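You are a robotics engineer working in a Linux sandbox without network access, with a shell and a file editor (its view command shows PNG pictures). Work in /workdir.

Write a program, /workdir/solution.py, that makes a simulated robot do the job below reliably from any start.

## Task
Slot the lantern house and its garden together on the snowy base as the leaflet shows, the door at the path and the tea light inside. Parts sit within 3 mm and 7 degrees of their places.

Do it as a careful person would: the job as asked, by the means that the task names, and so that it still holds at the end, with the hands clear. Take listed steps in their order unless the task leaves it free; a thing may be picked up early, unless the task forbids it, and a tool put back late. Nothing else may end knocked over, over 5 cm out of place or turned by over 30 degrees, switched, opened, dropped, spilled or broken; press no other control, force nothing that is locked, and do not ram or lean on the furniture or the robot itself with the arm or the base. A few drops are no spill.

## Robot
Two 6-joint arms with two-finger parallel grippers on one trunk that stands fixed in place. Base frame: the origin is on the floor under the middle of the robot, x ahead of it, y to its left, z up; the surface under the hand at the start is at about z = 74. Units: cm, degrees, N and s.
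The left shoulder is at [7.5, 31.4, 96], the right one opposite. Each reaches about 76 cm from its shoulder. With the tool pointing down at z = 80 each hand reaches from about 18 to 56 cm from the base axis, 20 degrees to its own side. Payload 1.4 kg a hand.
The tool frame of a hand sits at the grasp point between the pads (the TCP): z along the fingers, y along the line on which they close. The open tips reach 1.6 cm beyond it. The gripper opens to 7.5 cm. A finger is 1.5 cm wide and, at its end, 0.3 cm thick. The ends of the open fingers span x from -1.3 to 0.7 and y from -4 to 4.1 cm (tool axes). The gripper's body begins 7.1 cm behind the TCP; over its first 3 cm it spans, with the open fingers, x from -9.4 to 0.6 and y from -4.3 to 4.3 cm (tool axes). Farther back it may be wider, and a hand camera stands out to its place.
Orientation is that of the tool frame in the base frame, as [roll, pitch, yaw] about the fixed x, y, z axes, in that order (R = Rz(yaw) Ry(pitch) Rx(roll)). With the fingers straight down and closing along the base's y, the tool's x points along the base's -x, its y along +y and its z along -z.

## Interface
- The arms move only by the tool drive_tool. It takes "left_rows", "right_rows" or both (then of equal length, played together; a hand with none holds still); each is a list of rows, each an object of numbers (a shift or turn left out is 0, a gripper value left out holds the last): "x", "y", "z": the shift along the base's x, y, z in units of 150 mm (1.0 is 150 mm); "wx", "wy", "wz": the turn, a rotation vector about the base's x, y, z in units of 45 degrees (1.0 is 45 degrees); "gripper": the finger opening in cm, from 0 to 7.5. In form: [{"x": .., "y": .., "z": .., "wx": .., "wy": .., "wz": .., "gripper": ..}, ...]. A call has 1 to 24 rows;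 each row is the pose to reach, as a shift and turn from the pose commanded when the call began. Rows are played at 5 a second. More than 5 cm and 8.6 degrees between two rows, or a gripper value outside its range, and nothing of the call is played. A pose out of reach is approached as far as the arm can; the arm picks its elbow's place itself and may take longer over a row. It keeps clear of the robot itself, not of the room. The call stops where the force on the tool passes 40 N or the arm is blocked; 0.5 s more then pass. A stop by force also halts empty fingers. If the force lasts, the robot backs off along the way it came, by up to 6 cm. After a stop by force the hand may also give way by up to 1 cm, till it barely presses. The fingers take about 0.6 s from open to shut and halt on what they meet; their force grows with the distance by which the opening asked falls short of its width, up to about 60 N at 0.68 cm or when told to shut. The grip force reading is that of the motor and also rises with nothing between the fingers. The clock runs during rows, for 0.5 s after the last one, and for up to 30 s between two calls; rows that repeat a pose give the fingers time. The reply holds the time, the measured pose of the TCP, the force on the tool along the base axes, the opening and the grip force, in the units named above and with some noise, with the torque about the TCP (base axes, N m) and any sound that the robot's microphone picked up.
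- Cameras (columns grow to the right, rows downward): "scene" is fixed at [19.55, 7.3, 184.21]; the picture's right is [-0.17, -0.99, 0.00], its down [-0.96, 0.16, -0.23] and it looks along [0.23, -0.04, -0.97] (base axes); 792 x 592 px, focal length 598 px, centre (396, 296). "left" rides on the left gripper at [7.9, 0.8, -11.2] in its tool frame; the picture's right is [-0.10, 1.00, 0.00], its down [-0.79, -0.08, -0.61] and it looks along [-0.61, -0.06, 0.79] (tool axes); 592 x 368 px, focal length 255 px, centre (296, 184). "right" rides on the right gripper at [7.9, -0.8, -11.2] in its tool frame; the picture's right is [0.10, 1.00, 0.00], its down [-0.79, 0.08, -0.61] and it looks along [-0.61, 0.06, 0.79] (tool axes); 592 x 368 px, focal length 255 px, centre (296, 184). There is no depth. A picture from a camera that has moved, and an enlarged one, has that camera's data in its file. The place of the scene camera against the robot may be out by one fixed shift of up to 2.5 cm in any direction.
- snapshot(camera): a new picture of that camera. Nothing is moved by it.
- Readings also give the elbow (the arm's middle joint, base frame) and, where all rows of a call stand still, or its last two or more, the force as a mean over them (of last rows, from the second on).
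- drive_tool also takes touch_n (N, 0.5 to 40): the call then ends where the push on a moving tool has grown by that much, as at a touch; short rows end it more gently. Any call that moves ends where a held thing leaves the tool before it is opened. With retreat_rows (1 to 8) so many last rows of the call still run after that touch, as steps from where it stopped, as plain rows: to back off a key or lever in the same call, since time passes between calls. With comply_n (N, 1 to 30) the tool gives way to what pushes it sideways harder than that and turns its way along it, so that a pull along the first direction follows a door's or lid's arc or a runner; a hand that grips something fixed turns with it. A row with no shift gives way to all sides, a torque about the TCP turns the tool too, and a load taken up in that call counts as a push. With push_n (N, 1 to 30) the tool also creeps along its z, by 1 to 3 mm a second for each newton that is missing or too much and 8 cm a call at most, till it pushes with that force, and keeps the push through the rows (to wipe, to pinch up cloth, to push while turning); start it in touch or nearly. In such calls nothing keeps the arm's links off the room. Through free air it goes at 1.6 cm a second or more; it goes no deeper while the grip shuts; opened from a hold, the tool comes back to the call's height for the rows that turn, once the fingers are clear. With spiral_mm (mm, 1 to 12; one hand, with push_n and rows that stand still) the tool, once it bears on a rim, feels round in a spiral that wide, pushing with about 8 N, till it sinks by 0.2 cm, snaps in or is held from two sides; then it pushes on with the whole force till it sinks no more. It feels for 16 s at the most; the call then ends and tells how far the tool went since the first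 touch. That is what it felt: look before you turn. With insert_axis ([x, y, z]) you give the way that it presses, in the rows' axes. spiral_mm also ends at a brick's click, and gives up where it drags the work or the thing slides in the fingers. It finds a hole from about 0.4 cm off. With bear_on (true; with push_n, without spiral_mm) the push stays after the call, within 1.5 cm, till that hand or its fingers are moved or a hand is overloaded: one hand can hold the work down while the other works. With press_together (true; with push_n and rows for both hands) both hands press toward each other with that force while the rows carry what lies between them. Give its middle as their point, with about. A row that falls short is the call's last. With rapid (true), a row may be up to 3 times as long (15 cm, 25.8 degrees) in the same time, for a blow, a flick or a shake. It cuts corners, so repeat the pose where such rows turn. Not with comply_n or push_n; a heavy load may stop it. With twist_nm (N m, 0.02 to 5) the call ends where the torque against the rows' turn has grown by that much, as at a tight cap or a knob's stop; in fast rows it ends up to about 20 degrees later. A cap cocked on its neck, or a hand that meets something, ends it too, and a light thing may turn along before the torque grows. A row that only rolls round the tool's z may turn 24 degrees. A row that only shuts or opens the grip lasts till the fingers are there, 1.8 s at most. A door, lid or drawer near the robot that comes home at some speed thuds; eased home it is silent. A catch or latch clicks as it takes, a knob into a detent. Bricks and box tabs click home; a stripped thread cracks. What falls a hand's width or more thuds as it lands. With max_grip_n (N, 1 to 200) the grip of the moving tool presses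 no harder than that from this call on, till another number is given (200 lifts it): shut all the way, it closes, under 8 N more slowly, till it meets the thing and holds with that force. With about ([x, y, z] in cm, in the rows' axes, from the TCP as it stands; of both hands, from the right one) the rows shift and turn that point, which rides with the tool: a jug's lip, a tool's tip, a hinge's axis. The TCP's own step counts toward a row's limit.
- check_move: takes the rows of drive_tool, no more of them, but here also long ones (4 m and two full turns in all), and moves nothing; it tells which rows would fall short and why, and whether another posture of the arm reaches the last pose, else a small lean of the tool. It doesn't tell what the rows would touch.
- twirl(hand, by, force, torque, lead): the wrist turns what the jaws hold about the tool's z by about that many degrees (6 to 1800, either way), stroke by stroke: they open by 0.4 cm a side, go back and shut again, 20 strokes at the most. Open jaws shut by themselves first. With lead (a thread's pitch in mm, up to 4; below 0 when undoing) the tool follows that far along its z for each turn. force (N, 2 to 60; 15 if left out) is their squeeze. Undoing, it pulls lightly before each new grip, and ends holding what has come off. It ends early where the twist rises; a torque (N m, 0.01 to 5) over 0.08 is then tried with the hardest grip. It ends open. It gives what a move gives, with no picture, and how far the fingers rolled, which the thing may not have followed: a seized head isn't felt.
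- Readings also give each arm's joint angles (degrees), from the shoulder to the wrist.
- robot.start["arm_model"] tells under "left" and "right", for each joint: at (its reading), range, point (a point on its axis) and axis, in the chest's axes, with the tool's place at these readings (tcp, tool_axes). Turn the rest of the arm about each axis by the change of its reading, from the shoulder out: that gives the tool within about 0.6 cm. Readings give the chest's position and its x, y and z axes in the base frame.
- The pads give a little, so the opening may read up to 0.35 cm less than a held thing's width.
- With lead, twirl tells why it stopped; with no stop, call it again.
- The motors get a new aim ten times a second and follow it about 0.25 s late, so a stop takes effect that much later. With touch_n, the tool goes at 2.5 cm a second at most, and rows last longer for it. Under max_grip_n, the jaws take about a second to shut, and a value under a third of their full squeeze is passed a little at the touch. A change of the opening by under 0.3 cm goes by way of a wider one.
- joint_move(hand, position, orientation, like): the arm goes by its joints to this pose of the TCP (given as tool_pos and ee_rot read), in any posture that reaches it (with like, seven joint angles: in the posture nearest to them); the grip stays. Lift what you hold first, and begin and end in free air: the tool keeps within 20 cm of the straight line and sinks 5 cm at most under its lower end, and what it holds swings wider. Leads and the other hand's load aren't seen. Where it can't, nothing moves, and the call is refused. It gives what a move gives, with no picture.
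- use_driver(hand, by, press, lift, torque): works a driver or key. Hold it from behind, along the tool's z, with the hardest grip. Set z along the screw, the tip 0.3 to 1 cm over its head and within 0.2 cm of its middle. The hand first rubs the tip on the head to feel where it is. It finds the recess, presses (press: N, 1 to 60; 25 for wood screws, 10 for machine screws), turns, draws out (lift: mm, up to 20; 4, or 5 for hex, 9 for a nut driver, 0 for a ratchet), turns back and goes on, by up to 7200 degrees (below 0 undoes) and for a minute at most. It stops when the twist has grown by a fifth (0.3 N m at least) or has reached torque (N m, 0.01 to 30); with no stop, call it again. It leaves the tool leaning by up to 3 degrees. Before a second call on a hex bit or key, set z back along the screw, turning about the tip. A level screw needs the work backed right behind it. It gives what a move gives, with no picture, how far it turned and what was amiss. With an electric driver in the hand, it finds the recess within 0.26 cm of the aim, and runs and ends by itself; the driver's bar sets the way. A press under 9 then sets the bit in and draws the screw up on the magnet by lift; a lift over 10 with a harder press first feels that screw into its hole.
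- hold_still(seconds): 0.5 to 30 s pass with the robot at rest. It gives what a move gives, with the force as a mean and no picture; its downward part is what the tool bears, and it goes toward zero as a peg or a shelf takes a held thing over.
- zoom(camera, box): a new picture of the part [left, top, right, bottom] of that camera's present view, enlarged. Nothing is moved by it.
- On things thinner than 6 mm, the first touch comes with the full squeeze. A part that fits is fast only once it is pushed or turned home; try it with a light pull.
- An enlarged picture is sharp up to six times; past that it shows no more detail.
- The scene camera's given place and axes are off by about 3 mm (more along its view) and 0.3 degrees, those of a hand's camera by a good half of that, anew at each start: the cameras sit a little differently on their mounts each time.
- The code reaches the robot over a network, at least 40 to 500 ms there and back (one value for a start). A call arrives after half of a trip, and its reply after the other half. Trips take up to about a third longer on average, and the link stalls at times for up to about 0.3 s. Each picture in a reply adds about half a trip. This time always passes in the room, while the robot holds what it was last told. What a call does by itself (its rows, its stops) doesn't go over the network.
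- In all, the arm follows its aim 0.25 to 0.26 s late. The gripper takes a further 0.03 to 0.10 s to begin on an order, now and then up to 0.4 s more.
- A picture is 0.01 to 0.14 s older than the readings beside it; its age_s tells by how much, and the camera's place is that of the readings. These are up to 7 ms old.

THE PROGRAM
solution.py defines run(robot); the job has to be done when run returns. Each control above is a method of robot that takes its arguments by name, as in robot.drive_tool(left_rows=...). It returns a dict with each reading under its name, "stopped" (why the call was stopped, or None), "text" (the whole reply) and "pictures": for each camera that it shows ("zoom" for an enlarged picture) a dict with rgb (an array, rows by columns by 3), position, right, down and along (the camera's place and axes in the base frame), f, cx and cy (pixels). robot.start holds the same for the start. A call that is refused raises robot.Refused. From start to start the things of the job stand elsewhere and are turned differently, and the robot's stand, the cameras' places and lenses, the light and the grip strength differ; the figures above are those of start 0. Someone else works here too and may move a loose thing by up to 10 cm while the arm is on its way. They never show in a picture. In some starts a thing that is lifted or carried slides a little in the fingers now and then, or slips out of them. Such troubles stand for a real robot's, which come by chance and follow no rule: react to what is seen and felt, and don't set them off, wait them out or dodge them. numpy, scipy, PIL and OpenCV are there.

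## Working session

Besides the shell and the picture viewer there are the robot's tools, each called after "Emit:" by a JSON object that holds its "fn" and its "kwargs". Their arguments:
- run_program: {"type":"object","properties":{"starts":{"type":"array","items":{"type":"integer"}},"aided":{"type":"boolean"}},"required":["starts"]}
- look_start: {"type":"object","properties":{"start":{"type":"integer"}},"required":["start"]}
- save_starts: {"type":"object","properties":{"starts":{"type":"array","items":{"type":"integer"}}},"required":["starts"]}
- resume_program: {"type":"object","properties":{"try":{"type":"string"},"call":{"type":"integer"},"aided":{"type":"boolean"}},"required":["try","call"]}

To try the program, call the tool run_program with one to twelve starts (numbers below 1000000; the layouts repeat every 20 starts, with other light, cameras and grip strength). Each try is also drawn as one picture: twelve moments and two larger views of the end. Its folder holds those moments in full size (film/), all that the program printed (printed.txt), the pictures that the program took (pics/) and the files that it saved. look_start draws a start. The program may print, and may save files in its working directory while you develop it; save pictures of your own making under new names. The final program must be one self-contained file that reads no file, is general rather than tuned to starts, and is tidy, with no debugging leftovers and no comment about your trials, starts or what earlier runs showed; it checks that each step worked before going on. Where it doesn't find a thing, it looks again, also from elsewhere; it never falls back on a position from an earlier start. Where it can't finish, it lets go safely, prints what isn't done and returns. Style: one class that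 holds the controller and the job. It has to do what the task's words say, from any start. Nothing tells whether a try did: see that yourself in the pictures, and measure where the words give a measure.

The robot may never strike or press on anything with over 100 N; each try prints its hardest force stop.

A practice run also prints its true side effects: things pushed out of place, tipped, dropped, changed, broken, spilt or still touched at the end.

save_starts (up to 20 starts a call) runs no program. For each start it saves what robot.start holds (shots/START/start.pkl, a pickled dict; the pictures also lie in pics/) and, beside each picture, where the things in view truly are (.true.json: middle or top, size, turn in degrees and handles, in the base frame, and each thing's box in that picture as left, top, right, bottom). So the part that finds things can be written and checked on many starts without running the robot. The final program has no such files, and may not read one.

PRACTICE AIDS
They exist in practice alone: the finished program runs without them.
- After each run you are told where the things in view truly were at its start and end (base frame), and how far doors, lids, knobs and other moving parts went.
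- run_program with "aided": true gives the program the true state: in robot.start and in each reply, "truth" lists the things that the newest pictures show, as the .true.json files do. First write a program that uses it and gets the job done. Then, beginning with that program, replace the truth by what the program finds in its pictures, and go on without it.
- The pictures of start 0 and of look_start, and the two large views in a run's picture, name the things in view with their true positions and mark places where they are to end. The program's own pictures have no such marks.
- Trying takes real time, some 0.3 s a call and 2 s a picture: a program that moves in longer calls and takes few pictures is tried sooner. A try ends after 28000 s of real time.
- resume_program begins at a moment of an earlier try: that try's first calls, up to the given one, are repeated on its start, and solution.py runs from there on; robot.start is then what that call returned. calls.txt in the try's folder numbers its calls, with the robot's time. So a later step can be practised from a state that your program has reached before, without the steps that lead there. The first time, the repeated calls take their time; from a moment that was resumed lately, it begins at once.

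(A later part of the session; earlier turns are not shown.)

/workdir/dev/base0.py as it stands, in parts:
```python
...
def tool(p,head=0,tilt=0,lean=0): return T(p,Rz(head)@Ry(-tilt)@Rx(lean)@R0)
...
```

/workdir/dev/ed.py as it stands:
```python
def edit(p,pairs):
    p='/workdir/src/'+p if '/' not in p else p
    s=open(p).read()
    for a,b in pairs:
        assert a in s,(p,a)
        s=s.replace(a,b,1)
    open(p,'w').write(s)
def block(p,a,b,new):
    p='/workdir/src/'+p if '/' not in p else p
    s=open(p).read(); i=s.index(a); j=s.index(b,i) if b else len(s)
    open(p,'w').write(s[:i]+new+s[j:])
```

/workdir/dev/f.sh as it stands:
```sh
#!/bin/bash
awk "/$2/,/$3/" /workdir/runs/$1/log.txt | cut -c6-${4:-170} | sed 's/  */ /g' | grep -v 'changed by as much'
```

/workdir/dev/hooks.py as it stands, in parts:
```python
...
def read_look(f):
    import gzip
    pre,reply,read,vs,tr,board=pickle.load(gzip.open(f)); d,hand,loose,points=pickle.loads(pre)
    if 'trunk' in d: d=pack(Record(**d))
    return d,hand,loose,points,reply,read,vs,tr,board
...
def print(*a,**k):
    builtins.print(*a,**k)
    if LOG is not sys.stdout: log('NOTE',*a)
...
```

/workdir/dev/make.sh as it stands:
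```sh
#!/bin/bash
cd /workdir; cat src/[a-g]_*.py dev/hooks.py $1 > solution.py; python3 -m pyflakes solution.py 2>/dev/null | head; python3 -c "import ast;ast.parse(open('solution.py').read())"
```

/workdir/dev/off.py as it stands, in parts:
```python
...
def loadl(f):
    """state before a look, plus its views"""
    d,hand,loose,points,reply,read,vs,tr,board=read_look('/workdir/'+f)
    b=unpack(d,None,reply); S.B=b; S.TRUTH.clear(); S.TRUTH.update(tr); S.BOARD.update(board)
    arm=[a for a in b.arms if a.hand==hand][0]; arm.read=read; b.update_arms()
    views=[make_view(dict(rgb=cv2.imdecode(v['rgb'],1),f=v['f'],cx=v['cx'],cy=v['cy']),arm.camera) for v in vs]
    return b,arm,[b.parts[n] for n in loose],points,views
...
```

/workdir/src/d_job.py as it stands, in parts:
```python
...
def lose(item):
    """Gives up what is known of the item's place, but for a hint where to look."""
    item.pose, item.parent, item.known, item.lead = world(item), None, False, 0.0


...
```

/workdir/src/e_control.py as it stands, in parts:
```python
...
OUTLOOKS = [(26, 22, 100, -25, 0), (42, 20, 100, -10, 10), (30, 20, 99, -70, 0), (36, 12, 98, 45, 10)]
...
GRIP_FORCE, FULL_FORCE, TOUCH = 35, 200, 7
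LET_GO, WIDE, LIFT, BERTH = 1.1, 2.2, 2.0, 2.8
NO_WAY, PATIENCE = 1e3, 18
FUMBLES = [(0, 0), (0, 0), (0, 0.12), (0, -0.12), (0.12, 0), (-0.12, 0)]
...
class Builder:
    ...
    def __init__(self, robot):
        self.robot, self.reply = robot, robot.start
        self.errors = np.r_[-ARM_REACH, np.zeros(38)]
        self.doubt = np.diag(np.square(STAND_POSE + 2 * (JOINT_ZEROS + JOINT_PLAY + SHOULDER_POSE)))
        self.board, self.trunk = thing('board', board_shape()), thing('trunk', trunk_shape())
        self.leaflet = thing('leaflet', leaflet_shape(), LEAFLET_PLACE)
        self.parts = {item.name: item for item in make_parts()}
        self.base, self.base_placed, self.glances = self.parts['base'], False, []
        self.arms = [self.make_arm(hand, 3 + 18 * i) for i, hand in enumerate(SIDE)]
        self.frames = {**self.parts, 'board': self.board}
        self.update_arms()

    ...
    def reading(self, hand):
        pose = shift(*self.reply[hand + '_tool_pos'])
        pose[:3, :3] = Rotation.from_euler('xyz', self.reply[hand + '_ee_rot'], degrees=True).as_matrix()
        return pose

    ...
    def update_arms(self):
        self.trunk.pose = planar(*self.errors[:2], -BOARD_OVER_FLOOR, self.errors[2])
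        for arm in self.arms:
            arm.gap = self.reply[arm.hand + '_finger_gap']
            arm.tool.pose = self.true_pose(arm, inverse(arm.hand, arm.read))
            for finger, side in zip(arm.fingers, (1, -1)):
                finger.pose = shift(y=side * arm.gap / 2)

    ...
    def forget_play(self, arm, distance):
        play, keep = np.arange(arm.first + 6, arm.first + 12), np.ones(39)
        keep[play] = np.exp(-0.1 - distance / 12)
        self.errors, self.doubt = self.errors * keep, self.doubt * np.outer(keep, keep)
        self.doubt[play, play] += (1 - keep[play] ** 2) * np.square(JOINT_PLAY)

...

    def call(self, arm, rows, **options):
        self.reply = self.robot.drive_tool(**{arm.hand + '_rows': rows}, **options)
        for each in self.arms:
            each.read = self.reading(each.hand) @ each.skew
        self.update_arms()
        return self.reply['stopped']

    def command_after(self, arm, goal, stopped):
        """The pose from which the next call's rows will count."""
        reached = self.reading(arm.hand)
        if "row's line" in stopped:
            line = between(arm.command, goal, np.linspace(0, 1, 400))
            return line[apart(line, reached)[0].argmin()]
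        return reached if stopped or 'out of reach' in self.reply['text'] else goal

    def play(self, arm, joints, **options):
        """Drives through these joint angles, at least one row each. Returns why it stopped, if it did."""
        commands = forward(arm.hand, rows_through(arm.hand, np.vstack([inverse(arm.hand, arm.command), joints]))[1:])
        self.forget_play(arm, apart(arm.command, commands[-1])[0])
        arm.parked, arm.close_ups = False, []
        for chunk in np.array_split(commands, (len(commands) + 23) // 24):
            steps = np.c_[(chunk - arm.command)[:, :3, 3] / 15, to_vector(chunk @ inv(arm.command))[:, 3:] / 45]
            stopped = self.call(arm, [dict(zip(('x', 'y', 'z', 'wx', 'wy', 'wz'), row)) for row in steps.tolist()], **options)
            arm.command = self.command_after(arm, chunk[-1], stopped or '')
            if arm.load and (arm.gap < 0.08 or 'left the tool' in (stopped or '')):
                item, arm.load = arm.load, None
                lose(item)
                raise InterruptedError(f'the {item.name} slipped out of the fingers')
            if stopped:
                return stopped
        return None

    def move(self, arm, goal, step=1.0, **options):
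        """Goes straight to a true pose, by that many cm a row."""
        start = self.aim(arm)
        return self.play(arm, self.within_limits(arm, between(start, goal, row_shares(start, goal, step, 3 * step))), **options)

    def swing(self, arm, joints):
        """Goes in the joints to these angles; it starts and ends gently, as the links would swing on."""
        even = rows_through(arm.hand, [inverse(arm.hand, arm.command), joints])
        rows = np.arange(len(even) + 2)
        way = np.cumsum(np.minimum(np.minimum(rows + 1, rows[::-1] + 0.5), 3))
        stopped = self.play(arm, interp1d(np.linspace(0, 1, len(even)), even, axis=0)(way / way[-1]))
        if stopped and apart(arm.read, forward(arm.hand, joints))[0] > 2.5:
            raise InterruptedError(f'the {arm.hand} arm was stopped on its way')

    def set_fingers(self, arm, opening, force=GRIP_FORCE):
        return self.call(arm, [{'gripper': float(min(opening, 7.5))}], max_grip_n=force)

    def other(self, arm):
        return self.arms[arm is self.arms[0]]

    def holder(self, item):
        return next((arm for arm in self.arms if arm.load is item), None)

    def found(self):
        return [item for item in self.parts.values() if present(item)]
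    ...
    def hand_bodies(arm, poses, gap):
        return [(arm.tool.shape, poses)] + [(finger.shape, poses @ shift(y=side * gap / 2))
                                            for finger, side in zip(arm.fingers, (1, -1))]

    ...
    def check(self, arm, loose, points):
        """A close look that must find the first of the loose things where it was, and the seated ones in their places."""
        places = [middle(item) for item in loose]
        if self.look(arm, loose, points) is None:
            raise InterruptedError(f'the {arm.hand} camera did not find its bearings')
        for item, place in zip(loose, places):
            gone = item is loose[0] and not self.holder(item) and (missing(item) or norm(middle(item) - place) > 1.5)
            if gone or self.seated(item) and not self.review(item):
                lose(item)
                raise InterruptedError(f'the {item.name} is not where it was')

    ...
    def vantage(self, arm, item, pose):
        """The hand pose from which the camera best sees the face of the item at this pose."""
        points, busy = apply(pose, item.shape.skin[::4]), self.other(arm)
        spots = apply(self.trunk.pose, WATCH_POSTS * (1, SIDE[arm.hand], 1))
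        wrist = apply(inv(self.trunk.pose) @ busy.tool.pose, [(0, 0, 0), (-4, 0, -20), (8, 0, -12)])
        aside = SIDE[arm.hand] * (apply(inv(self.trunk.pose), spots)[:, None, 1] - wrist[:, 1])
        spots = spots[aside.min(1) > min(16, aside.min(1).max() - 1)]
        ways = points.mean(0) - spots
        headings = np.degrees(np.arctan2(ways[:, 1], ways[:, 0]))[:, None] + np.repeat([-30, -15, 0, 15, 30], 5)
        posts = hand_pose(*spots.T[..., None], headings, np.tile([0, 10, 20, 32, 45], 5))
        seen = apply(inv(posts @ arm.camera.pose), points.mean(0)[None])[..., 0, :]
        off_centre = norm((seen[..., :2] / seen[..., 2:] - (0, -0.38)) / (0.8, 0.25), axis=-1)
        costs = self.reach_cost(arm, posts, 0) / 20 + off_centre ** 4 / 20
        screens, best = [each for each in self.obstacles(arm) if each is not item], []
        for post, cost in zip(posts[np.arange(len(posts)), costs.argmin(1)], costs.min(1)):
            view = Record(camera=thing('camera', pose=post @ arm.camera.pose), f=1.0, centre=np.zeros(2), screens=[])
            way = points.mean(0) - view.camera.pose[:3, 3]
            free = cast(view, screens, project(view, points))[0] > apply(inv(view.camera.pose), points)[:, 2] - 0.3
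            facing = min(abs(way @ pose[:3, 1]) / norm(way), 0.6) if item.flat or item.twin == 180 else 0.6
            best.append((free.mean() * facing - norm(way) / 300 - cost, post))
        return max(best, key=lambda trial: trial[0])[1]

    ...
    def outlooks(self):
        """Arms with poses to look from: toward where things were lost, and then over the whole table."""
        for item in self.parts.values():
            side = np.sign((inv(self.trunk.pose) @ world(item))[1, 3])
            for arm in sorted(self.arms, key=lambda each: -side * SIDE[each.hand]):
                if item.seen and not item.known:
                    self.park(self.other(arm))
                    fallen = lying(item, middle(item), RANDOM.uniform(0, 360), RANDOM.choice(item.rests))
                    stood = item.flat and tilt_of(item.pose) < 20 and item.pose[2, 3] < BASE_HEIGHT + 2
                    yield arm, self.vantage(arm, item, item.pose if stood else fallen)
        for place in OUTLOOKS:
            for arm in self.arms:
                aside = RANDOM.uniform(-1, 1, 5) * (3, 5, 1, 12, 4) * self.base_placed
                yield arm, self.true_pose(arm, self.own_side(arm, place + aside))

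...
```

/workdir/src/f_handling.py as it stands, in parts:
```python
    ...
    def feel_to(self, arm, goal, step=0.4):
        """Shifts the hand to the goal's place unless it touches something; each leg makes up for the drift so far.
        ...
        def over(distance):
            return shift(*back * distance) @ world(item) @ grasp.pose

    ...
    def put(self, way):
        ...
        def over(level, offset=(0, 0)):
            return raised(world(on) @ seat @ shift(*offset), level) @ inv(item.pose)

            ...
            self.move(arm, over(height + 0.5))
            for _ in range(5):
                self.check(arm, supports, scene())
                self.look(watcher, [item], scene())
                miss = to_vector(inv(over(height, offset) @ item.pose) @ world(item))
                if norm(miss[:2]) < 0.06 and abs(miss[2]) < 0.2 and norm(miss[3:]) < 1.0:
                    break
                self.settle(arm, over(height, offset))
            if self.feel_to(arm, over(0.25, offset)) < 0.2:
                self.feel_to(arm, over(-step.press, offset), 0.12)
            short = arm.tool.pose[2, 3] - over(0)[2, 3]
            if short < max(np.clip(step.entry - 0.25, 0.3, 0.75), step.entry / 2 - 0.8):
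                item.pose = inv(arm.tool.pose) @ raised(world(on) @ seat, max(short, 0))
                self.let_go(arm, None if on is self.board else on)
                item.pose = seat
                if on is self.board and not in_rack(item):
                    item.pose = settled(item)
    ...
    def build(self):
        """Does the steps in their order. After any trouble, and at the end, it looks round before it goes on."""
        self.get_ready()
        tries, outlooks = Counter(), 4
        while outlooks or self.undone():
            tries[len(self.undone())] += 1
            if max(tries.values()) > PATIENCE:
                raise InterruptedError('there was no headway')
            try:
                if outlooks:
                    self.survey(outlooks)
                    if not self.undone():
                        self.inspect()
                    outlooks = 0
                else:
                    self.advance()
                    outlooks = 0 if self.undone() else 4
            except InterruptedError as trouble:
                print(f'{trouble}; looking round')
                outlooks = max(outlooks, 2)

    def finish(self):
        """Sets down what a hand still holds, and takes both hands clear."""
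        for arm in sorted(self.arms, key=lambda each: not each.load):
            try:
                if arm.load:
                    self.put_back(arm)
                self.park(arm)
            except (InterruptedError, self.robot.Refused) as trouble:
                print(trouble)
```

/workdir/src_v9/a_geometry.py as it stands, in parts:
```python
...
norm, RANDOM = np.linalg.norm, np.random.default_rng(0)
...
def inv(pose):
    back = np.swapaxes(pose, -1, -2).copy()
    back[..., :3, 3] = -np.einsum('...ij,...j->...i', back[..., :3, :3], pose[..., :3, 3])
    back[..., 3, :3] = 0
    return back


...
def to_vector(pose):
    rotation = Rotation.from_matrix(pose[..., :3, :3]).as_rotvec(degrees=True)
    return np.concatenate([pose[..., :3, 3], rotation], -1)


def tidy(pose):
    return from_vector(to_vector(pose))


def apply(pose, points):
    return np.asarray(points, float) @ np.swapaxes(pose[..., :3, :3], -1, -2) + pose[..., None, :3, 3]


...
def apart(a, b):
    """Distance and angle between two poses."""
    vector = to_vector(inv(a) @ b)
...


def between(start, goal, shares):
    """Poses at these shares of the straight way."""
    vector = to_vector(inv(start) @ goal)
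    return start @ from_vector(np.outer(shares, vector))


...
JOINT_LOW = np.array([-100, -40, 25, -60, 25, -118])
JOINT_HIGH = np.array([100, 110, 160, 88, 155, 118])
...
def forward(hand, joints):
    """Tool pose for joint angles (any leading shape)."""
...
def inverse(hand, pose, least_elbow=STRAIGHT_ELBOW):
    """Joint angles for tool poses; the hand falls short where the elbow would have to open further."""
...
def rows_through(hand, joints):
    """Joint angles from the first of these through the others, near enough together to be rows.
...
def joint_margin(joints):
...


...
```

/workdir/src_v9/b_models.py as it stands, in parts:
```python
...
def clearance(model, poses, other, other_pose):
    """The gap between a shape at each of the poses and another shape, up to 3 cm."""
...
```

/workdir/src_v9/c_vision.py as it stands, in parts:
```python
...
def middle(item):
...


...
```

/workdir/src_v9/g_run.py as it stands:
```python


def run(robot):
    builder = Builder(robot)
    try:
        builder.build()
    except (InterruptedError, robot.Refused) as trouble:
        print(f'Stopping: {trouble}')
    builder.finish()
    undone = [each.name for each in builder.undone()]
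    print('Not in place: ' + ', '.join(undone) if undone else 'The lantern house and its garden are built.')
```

```bash
cd /workdir; export OMP_NUM_THREADS=1; bash dev/make.sh; grep -n "def hand_shape" -A16 src/b_models.py; cat > /tmp/j.py <<'EOF'
import sys; sys.path.insert(0,'/workdir/dev')
from off import *
import glob
P=[(0,0,0),(-4,0,-10),(-4,0,-20),(8,0,-12)]
res=[]
for run in sorted(glob.glob('/workdir/runs/037_start1[5-7]*')):
  log=open(run+'/log.txt').read().split('\n'); ns=[int(l.split()[1][1:]) for l in log if 'hover' in l]
  prev=None
  for n in ns:
    if prev and n-prev<12: prev=n; continue
    prev=n
    try: d,hand,loose,points,reply,read,vs,tr,board=read_look(run+'/l%03d.pk'%n)
    except FileNotFoundError: continue
    a,b=[apply(x['read'],P) for x in d['arms']]
    D=norm(a[:,None]-b,axis=2); res.append((D.min(),run[-3:],n,np.unravel_index(D.argmin(),D.shape),(a[:,None,1]-b[:,1]).min(),a,b))
res.sort(key=lambda r:r[0])
for r in res[:10]: print('%.1f'%r[0],r[1],r[2],[int(i) for i in r[3]],'%.1f'%r[4])
print(res[0][5],res[0][6])
EOF
python3 /tmp/j.py
```

```text
235:def hand_shape():
236-    """The gripper's body, the wrist, and the camera on its bracket, in the tool's axes."""
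237-    return shape([prism(rectangle(-9.5, 0.7, -4.4, 4.4), 2, -10.1, -6.6, BLACK),
238-                  prism(ellipse(-4.4, 0, 3.2, 3.2, 8), 2, -16, -10.1, BLACK),
239-                  prism(ellipse(-4.4, 0, 4.6, 4.6, 8), 2, -24, -16, BLACK),
240-                  prism(rectangle(-1.5, 9, -1.5, 1.5), 2, -15.5, -12.8, BLACK),
241-                  prism(rectangle(6.2, 11.2, -2.5, 2.5), 2, -14, -10, BLACK)], 1.5)
242-
243-
244-def trunk_shape():
245-    """The robot's cross-beam and shoulders."""
246-    return shape([prism(rectangle(-5, 16.5, -46, 46), 2, 70, 87, BLACK)]
247-                 + [prism(ellipse(SHOULDER_X, s * SHOULDER_Y, 8, 8, 8), 2, 88, 104, BLACK) for s in (1, -1)], 4.0)
248-
249-
250-def inside(points, area, margin=0.0):
251-    return ((points[..., :2] > area[0] + margin) & (points[..., :2] < area[1] - margin)).all(-1)
3.5 163 922 [0, 0] 1.5
14.2 174 158 [1, 0] 13.8
15.2 155 623 [0, 1] 14.3
15.4 163 206 [1, 0] 14.6
15.4 172 604 [1, 0] 14.6
15.6 160 610 [1, 0] 15.4
15.8 155 680 [0, 1] 14.9
16.4 165 417 [0, 0] 15.7
16.4 155 455 [1, 0] 16.0
16.7 174 667 [0, 1] 15.5
[[ 27.01   3.55  97.35]
 [ 30.62  10.96 104.28]
 [ 32.53  15.28 113.1 ]
 [ 25.87   2.56 111.69]] [[ 25.11   1.04  98.76]
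 [ 23.82  -8.36 103.88]
 [ 19.14 -15.64 108.88]
 [ 12.69  -3.5  104.53]]
```

```bash
cd /workdir; export OMP_NUM_THREADS=1; cat > /tmp/j.py <<'EOF'
import sys; sys.path.insert(0,'/workdir/dev')
from off import *
for run,n in ((172,604),(174,158),(155,623),(163,206),(160,610),(163,922)):
    b,arm,loose,points,views=loadl('runs/037_start%d/l%03d.pk'%(run,n))
    L,R=b.arms
    g=[[clearance(m,p[None],m2,p2)[0] for m2,p2 in b.hand_bodies(R,R.read,R.gap)] for m,p in b.hand_bodies(L,L.read,L.gap)]
    print(run,n,np.array(g).ravel(),inverse('left',L.read),inverse('right',R.read))
    if run==172:
        for a in b.arms: print(apply(a.read,[(0,0,0),(-4,0,-10),(-4,0,-20),(8,0,-12)]).ravel(),b.reply[a.hand+'_elbow'])
        cv2.imwrite('/tmp/m.png',views[0].rgb[...,::-1].astype(np.uint8))
EOF
python3 /tmp/j.py
```

```text
172 604 [3. 3. 3. 3. 3. 3. 3. 3. 3.] [ 59.77  11.54 117.77  34.67 104.68  51.36] [ 39.34 -12.99 114.41  67.42  72.47 -63.09]
[ 23.95   0.97  86.83  24.13   1.63  97.57  20.59   2.66 106.87  12.29   2.93  95.08] [9.62, 23.82, 121.72]
[ 23.79 -13.78  98.4   23.33 -13.65 109.16  23.81 -17.15 118.52  26.26 -25.23 106.82] [2.66, -32.43, 121.95]
174 158 [3. 3. 3. 3. 3. 3. 3. 3. 3.] [43.32 35.62 87.51 47.36 88.98 -4.25] [ 22.46   2.81 102.63  48.48  70.   -39.67]
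155 623 [3.   3.   3.   3.   3.   3.   2.53 3.   3.  ] [ -1.11 -17.26 120.32  58.85  64.54 -50.04] [58.31 47.03 50.94 67.58 90.27  0.93]
163 206 [3. 3. 3. 3. 3. 3. 3. 3. 3.] [41.39 38.85 83.05 52.62 91.27 40.68] [ 19.31   7.62  97.22  55.07  63.43 -52.34]
160 610 [3. 3. 3. 3. 3. 3. 3. 3. 3.] [ 35.23  52.33  57.65  61.02  87.06 -10.54] [ 16.65  22.71  78.74  57.14  68.1  -43.35]
163 922 [3.   3.   3.   3.   2.41 2.23 3.   2.25 2.32] [ 31.35   7.05 107.88  61.05  62.12  93.98] [ 47.77 -20.36 147.01  -6.28  81.73  83.35]
```

View /tmp/m.png

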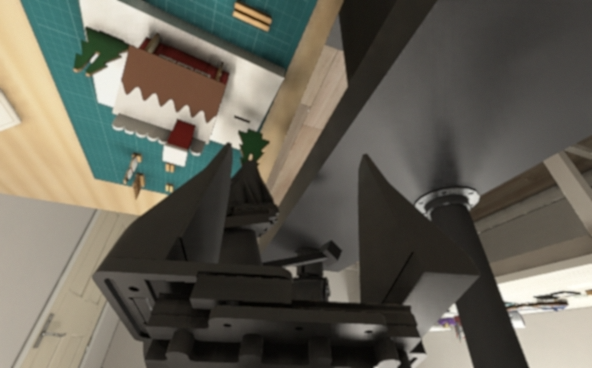

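```bash
cd /workdir; export OMP_NUM_THREADS=1; cat > /tmp/j.py <<'EOF'
import sys; sys.path.insert(0,'/workdir/dev')
from off import *
import glob
P=[(-4,0,-10),(-4,0,-15),(-4,0,-20),(8,0,-12)]
res=[]
for run in sorted(glob.glob('/workdir/runs/03[67]_start*')):
  log=open(run+'/log.txt').read().split('\n'); ns=[int(l.split()[1][1:]) for l in log if 'hover' in l]
  prev=None
  for n in ns:
    if prev and n-prev<12: prev=n; continue
    prev=n
    try: d,hand,loose,points,reply,read,vs,tr,board=read_look(run+'/l%03d.pk'%n)
    except FileNotFoundError: continue
    a,b=[apply(x['read'],P) for x in d['arms']]
    D=norm(a[:,None]-b,axis=2); res.append((D.min(),run[-3:],n,np.unravel_index(D.argmin(),D.shape),(a[:,None,1]-b[:,1]).min(),a,b))
res.sort(key=lambda r:r[0])
for r in res[:14]: print('%.1f'%r[0],r[1],r[2],[int(i) for i in r[3]],'%.1f'%r[4])
print(len(res),np.percentile([r[0] for r in res],[5,10,25,50]))
EOF
python3 /tmp/j.py
```

```text
13.6 163 922 [3, 0] 6.1
16.7 172 604 [2, 0] 15.3
17.0 155 623 [0, 1] 15.8
17.2 174 158 [2, 0] 15.4
17.3 143 181 [2, 0] 14.3
17.4 154 155 [2, 0] 15.7
17.5 146 639 [2, 0] 15.2
17.6 155 680 [0, 0] 16.6
17.8 146 543 [1, 0] 17.1
17.9 163 206 [2, 0] 16.9
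18.2 174 667 [0, 1] 16.8
18.3 133 666 [0, 0] 16.9
18.3 165 417 [0, 0] 17.7
18.3 133 598 [0, 1] 17.8
662 [20.28 21.87 26.81 44.52]
```

```bash
cd /workdir; cat > /tmp/e.py <<'EOF'
import sys; sys.path.insert(0,'/workdir/dev'); from ed import *
block('e_control.py',"    def call(self","    def move(self",'''    def call(self, arm, rows, **options):
        """Plays the rows. Returns why they were cut short, or an empty text."""
        self.reply = self.robot.drive_tool(**{arm.hand + '_rows': rows}, **options)
        for each in self.arms:
            each.read = self.reading(each.hand) @ each.skew
        self.update_arms()
        self.spacing += 2 * ('meet the other arm' in self.reply['text'])
        return self.reply['stopped'] or ('out of reach' if 'out of reach' in self.reply['text'] else '')

    def command_after(self, arm, goal, stopped):
        """The pose from which the next call's rows will count."""
        reached = self.reading(arm.hand)
        if "row's line" in stopped:
            line = between(arm.command, goal, np.linspace(0, 1, 400))
            return line[apart(line, reached)[0].argmin()]
        return reached if stopped else goal

    def play(self, arm, joints, **options):
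        """Drives through these joint angles, at least one row each. Returns why it stopped, if it did."""
        start = inverse(arm.hand, arm.command)
        way = rows_through(arm.hand, np.vstack([start, joints]).clip(JOINT_LOW, JOINT_HIGH))
        commands = forward(arm.hand, way[1:] if joint_margin(start) > 0 else way)
        self.forget_play(arm, apart(arm.command, commands[-1])[0])
        arm.parked, arm.close_ups = False, []
        for chunk in np.array_split(commands, (len(commands) + 23) // 24):
            steps = np.c_[(chunk - arm.command)[:, :3, 3] / 15, to_vector(chunk @ inv(arm.command))[:, 3:] / 45]
            stopped = self.call(arm, [dict(zip(('x', 'y', 'z', 'wx', 'wy', 'wz'), row)) for row in steps.tolist()], **options)
            arm.command = self.command_after(arm, chunk[-1], stopped)
            if arm.load and (arm.gap < 0.08 or 'left the tool' in stopped):
                item, arm.load = arm.load, None
                lose(item)
                raise InterruptedError(f'the {item.name} slipped out of the fingers')
            if stopped:
                break
        return stopped

''')
block('e_control.py',"    def swing(self","    def other(self",'''    def swing(self, arm, joints):
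        """Goes in the joints to these angles; it starts and ends gently, as the links would swing on."""
        for _ in range(2):
            even = rows_through(arm.hand, [inverse(arm.hand, arm.command), joints])
            rows = np.arange(len(even) + 2)
            way = np.cumsum(np.minimum(np.minimum(rows + 1, rows[::-1] + 0.5), 3))
            stopped = self.play(arm, interp1d(np.linspace(0, 1, len(even)), even, axis=0)(way / way[-1]))
            if stopped != 'out of reach':
                break
        if stopped and apart(arm.read, forward(arm.hand, joints))[0] > 2.5:
            raise InterruptedError(f'the {arm.hand} arm was stopped on its way')

    def set_fingers(self, arm, opening, force=GRIP_FORCE):
        """A hand that lets go under strain doesn't spring back: the robot counts from where it stays."""
        self.call(arm, [{'gripper': float(min(opening, 7.5))}], max_grip_n=force)
        if opening and beyond(arm.command, self.reading(arm.hand), 0.6, 1.3):
            arm.command = self.reading(arm.hand)

''')
edit('a_geometry.py',[("""def between(start""","""def beyond(a, b, distance, angle):
    return np.greater(apart(a, b), (distance, angle)).any()


def between(start""")])
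edit('e_control.py',[
("""self.base, self.base_placed, self.glances = self.parts['base'], False, []""","""self.base, self.base_placed, self.glances, self.spacing = self.parts['base'], False, [], HANDS_APART"""),
("LET_GO, WIDE, LIFT, BERTH = 1.1, 2.2, 2.0, 2.8","LET_GO, WIDE, LIFT, BERTH, HANDS_APART = 1.1, 2.2, 2.0, 2.8, 18"),
("min(16, aside.min(1).max() - 1)","min(self.spacing, aside.min(1).max() - 1)"),
("""        for place in OUTLOOKS:
            for arm in self.arms:""","""        for place in OUTLOOKS:
            for arm in self.laden_first():"""),
("""    def holder(self, item):""","""    def laden_first(self):
        return sorted(self.arms, key=lambda arm: not arm.load)

    def holder(self, item):"""),
("""        places = [middle(item) for item in loose]
""","""        before = [(middle(item), item.pose) for item in loose]
"""),
("""        for item, place in zip(loose, places):
""","""        for item, (place, pose) in zip(loose, before):
            if self.holder(item) and beyond(pose, item.pose, *FAR_OFF):
                raise InterruptedError(f'the {item.name} has shifted in the fingers')
"""),
("NO_WAY, PATIENCE = 1e3, 18","NO_WAY, PATIENCE, FAR_OFF = 1e3, 18, (3.0, 12)"),
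])
edit('f_handling.py',[
("""        start = self.aim(arm)
        aim = tidy(""","""        if beyond(goal, arm.tool.pose, *FAR_OFF):
            raise InterruptedError(f'the {arm.hand} hand is far from where it has to be')
        start = self.aim(arm)
        aim = tidy("""),
("for arm in sorted(self.arms, key=lambda each: not each.load):","for arm in self.laden_first():"),
("            except InterruptedError as trouble:\n                print(f'{trouble}; looking","            except (InterruptedError, self.robot.Refused) as trouble:\n                print(f'{trouble}; looking"),
("""            if self.feel_to(arm, over(0.25, offset)) < 0.2:""","""            if beyond(over(height, offset), arm.tool.pose, 0.8, 4):
                break
            if self.feel_to(arm, over(0.25, offset)) < 0.2:"""),
])
edit('g_run.py',[("except (InterruptedError, robot.Refused) as trouble:","except (InterruptedError, robot.Refused) as trouble:")])
EOF
python3 /tmp/e.py; bash dev/make.sh; for s in 156 158 160 163 165; do echo == $s; bash dev/brief.sh runs/037_start$s 130 | grep -v "SITS" | grep -B1 -A3 -E "NOTE (the|no)|not seated" | head -30; done
```

```text
== 156
c10 SURVEY 4
c17 released chimney [-12.03 2.06 -4.1 0.09 -0.05 -78.81] 0.95/87 not seated
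c34 released roof [-13.94 29.05 -7.1 -4.63 -0.86 16.23] 0.92/448 not seated
c36 released tea light [12.97 25.67 -2. -0.04 0.14 2.06] 0.96/126 not seated
c39 STEP tea light base left 2.0 [ 0.03 0.06 0.78 5.24 -9.07 59.84] w 3.6
c87 STEP door wall base left 0.7 [ 0. 0. 4.6 0. -0. 0. ] w 0.3
c153 STEP window wall base left 0.7 [ 0. 0. 4.6 0. -10. 0. ] w 0.3
--
c415 STEP chimney roof left 2.5 [ 0. 0. 2.3 61.56 -0. 169.14] w 2.6
c422 NOTE the chimney is not where it was; looking round
c422 SURVEY 2
c430 released chimney [-17.4 -4.8 -11.41 -0.85 3.47 -84.33] 1.00/73 not seated
c433 STEP chimney roof left 2.5 [ 0. 0. 2.3 31.26 -0. 177.27] w 2.6
c493 STEP first tabbed half base left 0.9 [ 0. 0. 5.7 0. -10. 0. ] w 0.3
c537 STEP second tabbed half base left 1.1 [ 0. 0. 5.7 31.26 -0. 177.27] w 0.3
== 158
c10 SURVEY 4
c25 released roof [34.57 -0.8 -7.28 4.48 4.79 97.88] 0.89/415 not seated
c27 released chimney [-11.96 29.29 -6.43 -5.84 0.94 20.54] 1.00/55 not seated
c35 released tea light [ 3.2 26.12 -2.09 0.11 0.1 6.53] 0.96/110 not seated
c38 STEP chimney board right 0.5 [ 0. 0. 2.3 0. -0. 0. ] w 2.6 [-12. -42. -0.9 0. 0. 30. ]
c82 STEP base left [ -0.99 -0.03 2.2 0. 0. -89.98] [ -8. 0. 2.2 0. 0. 120. ]
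c90 NOTE the base is not where it was; looking round
c90 SURVEY 2
c99 STEP tea light base left 2.8 [ 0.17 -0.1 0.92 -7.85 -29.31 -29.31] w 3.6
c157 STEP door wall base left 0.7 [ 0. 0. 4.6 0. -10. 0. ] w 0.3
--
c791 STEP fence base left 0.8 [ 0. 0. 2.2 0. -0. 180. ] w 0.3
c848 NOTE the fence was not found; looking round
c848 SURVEY 2
c866 NOTE The lantern house and its garden are built.
== 160
c10 SURVEY 4
c15 released roof [ 38.23 -12.83 -6.95 -1.51 7.84 -160.25] 0.90/430 not seated
c20 released tea light [ 7.51 24.29 -1.93 0.74 27.06 -4.09] 0.92/103 not seated
c29 released chimney [ 1.79 -28.72 -6.8 93.66 13.87 13.53] 0.96/135 not seated
c33 STEP base left [ 6.26 0.94 2.2 -0. -0. -101.58] [ -8. -2. 2.2 0. 0. 135. ]
c39 NOTE the base is not where it was; looking round
c39 SURVEY 2
c48 STEP base left [ 1.85 -2.2 2.2 -0. -0. -102.61] [ -8. -2. 2.2 0. 0. 135. ]
c75 STEP tea light board left 16.1 [ 0.33 -0.19 1.13 -18.83 -70.26 -25.91] w 3.6 [ 8.98 -0.76 0.73 -20.04 20.92 87.
--
c442 route chimney 1000.0 101s
c442 NOTE no hand can bring the chimney to its place; looking round
c442 SURVEY 2
c447 released chimney [-36.53 -2.7 -10.69 86.83 -14.42 -15.53] 0.79/151 not seated
c452 STEP chimney board right 16.3 [ 0. -0.5 2.3 -96.18 -96.18 -46.91] w 2.2 [-13. -37.27 0.3 86.3 23.12 23.
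c522 STEP chimney roof right 6.6 [ 0. 0. 3.35 -36.72 -36.72 -84.46] w 2.2
c576 STEP first tabbed half base left 0.9 [ 0. 0. 5.7 0. -10. 0. ] w 0.3
== 163
c11 SURVEY 4
c24 released roof [ 1.3 -40.39 -7.31 -1.24 -8.03 162.53] 0.95/403 not seated
c26 released chimney [ -6.54 -15.35 -5.21 5.83 -0.05 0.35] 1.00/102 not seated
c46 released tea light [-18.57 6.21 -2.24 -16.41 -12.96 -7.13] 0.81/233 not seated
c46 STEP base left [-0.27 3.08 2.2 0. 0. -4.96] [ 2. -6. 2.2 0. 0. 150. ]
c64 ! stopped in row 12 (left hand): the held thing left the tool
c64 NOTE the base slipped out of the fingers; looking round
c64 SURVEY 2
c68 look left False [ 0. 0.04 -0.07 -0.03 -0.1 0.01] board 0.43/563
c71 look right False [-0.03 0.04 -0.03 0.08 0.03 -0.15] board 0.51/392
--
c101 STEP tea light base left 2.0 [ -0.07 0.12 0.85 20.91 -12.07 118.57] w 3.6
c111 NOTE the tea light is not where it was; looking round
c111 SURVEY 2
c127 released tea light [-36.22 -4.81 -2.66 0.35 -0.89 7.23] 0.83/58 not seated
c127 STEP tea light base left 4.0 [ 0.07 0.12 0.85 20.91 12.07 -118.57] w 3.6
c176 STEP door wall base left 5.9 [ 1.5 0. 4.6 0. -0. 0. ] w 0.3
c236 STEP window wall base left 1.1 [ 0. 0. 4.6 0. -0. 0. ] w 0.3
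--
c876 ! stopped in row 6 (left hand): the held thing left the tool
c876 NOTE the fence slipped out of the fingers; looking round
c876 SURVEY 2
c888 released fence [ 1.24 -26.61 0.7 78.95 84.57 59.4 ] 0.78/419 not seated
c890 STEP fence HANDOVER left 10.7 [ 0. 0.01 2.2 -69.28 69.28 69.28] w 6.7 [ -6.17 -1.86 20.09 61.76 -10.84 -27.
c936 STEP fence base right 0.6 [ 0.08 0. 2.14 0. -10.4 0. ] w 0.3
c966 SURVEY 4
== 165
c10 SURVEY 4
c17 released chimney [ 6.95 -15.12 -3.92 -0.1 -0.12 2.7 ] 1.00/95 not seated
c25 released roof [ 16.04 -22.64 -6.59 -0.09 0.06 -113.38] 0.91/314 not seated
c33 released tea light [12.1 16.12 -1.97 -2.85 24.95 -5.02] 0.95/107 not seated
c36 STEP base left [ 1.07 -0.95 2.2 0. 0. -18.58] [ -8. 0. 2.2 0. 0. 120. ]
c41 look left False [-0. -0.1 0.01 0.04 -0.03 0.03] board 0.47/421
c41 NOTE the left camera did not find its bearings; looking round
c41 SURVEY 2
c53 STEP base left [ 0.24 4.81 2.2 0. 0. -18.92] [ -6. -2. 2.2 0. 0. -15. ]
c77 STEP base left [ -5.95 -1.85 2.2 -0. -0. -14.52] [ -8. 0. 2.2 -0. -0. 105. ]
```

```bash
cd /workdir; bash dev/f.sh 037_start158 "c82[0-9] feel|c83[0-9]" "NOTE The lantern" 150 | grep -v " base 0" | head -50; bash dev/f.sh 037_start160 "c442 +route" "c452 STEP" 170; grep -h "chimney" runs/037_start160/log.txt | head -5 | cut -c1-170
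```

```text
c832 look left True [ 0.03 0.04 0.01 0.05 0.12 -0.08] board 0.97/104
c834 look right True [ 0.02 -0.04 0.01 -0.04 -0.03 -0.04] board 0.89/646
c834 fence 0.33/123 [-0.02 0.01 0.01 -0.03 0.55 0.04] err [-0. -0.09 0.07] yaw 90.5/90.0 tilt 0.6/0
c834 hover [ 0.05 -0.11 0.03 -0.2 -0.51 -0.26]
c837 look left True [-0.04 0.01 0. 0.04 -0.04 -0.03] board 0.92/114
c839 look right True [ 0.01 -0.04 0.02 -0.04 -0.03 -0.04] board 0.89/646
c839 fence 0.33/121 [ 0.02 0. -0.01 -0.02 -0.05 0.01] err [ 0.08 -0.04 -0.01] yaw 90.2/90.0 tilt 0.1/0
c840 feel left 0.04 F [-0.4, -0.4, 1.2]
c842 feel left 0.32 F [0.8, -0.7, 2.0]
c846 look left True [-0.07 0.02 0.04 -0.01 0.03 -0.05] board 0.95/189
c848 look right True [-0.01 -0.03 0.02 -0.02 0.01 0.02] board 0.89/705
c848 fence 0.29/164 [-0.01 0. 0.01 0.41 -0.13 -0.11] err [ 0.02 -0.05 -0.04] yaw 90.1/90.0 tilt 0.4/0
c848 released fence [-0.01 0. 0.01 0.41 -0.13 -0.11] 0.29/164 SITS
c848 NOTE the fence was not found; looking round
c848 SURVEY 2
c853 look left True [ 0.11 -0.04 -0.08 0.04 -0.08 0.02] board 0.90/522
c855 look left True [-0.03 0.02 0.03 -0.02 0.07 0.02] board 0.91/560
c855 fence 0.84/310 [-0.02 -0. 0.01 -2.16 0.36 -0.16] err [ 0.04 -0.01 -0.04] yaw -89.9/90.0 tilt 2.2/0
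c857 look left True [-0.12 -0.08 -0. 0.05 -0.43 0.23] board 0.92/371
c860 look left True [ 0.13 0.02 -0.14 -0.08 0.14 -0.04] board 0.95/685
c860 roof 0.95/336 [-0.04 -0.01 -0. 0.07 -0.17 -0.04] err [ 0.01 0.02 -0.01] yaw -90.1/-90.0 tilt 0.1/0
c860 chimney 1.00/67 [ 0.07 0.02 0.01 -0.22 -1.39 -0.28] err [-0.01 0.03 -0.01] yaw 90.3/-90.0 tilt 0.6/0
c865 look right True [ 0.09 0.1 -0.03 -0.03 0.09 -0.09] board 0.97/987
c865 roof 0.96/308 [-0.01 0.02 0. -0.27 -0.11 0.39] err [ 0.05 0.03 -0.01] yaw -89.7/-90.0 tilt 0.3/0
c865 chimney 0.98/88 [-0. -0. 0. 0.3 -0.32 0.22] err [ 0. 0.02 -0. ] yaw 90.5/-90.0 tilt 0.2/0
c866 NOTE The lantern house and its garden are built.
c442 route chimney 1000.0 101s
c442 NOTE no hand can bring the chimney to its place; looking round
c442 SURVEY 2
c445 look right True [ 0.04 0.01 0.03 -0.29 0.1 0.05] board 0.94/344
c445 base 0.82/60 [-0.04 0.07 0. -0. 0. 0.13] err [ 0.03 -0.03 0.05] yaw 135.2/135.0 tilt 0.0/0
c447 look right True [ 0.02 0.03 -0.01 0.03 -0.1 -0.03] board 0.96/546
c447 chimney 0.79/151 [ 0.26 0.03 0.18 -1.15 0.44 0.62] err [ 0.24 -0. -0.29] yaw 115.6/-64.0 tilt 87.9/88
c447 released chimney [-36.53 -2.7 -10.69 86.83 -14.42 -15.53] 0.79/151 not seated
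c448 twin chimney lead 93 0.79/150 err [ 0.21 -0.01 -0.27] yaw 115.6/-64.0 tilt 87.8/88
c452 look left True [-0.19 -0. 0.07 -0.03 -0.34 -0.09] board 0.94/408
c452 base 0.88/74 [-0.02 0.01 0. -0. 0. 0. ] err [ 0.04 -0.04 0.05] yaw 135.3/135.0 tilt 0.0/0
c452 STEP chimney board right 16.3 [ 0. -0.5 2.3 -96.18 -96.18 -46.91] w 2.2 [-13. -37.27 0.3 86.3 23.12 23.74]
  26 c17   recognise chimney 2 [-10.91  23.31   1.83] 0.63/40 sure 0.00 err [-29.01  48.71   1.43] yaw -176.6/-64.0 tilt 9.6/88 4.2s
  29 c18   recognise chimney 2 [-10.49  19.     1.07] 0.59/18 sure 0.00 err [-28.59  44.4    0.67] yaw 159.2/-64.0 tilt 91.2/88 2.6s
  32 c19   recognise chimney 2 [-5.6  22.79  1.93] 0.90/44 sure 0.00 err [-23.7   48.19   1.53] yaw 1.4/-64.0 tilt 10.5/88 2.0s
  43 c24   recognise chimney 2 [ 17.33 -25.68   0.58] 0.66/104 sure 0.70 err [-0.77 -0.28  0.18] yaw 115.2/-64.0 tilt 94.7/88 1.7s
  45 c25   recognise chimney 2 [-2.41 33.7  -0.29] 0.30/6 sure 0.00 err [-20.51  59.1   -0.69] yaw -11.8/-64.0 tilt 84.2/88 1.8s
```

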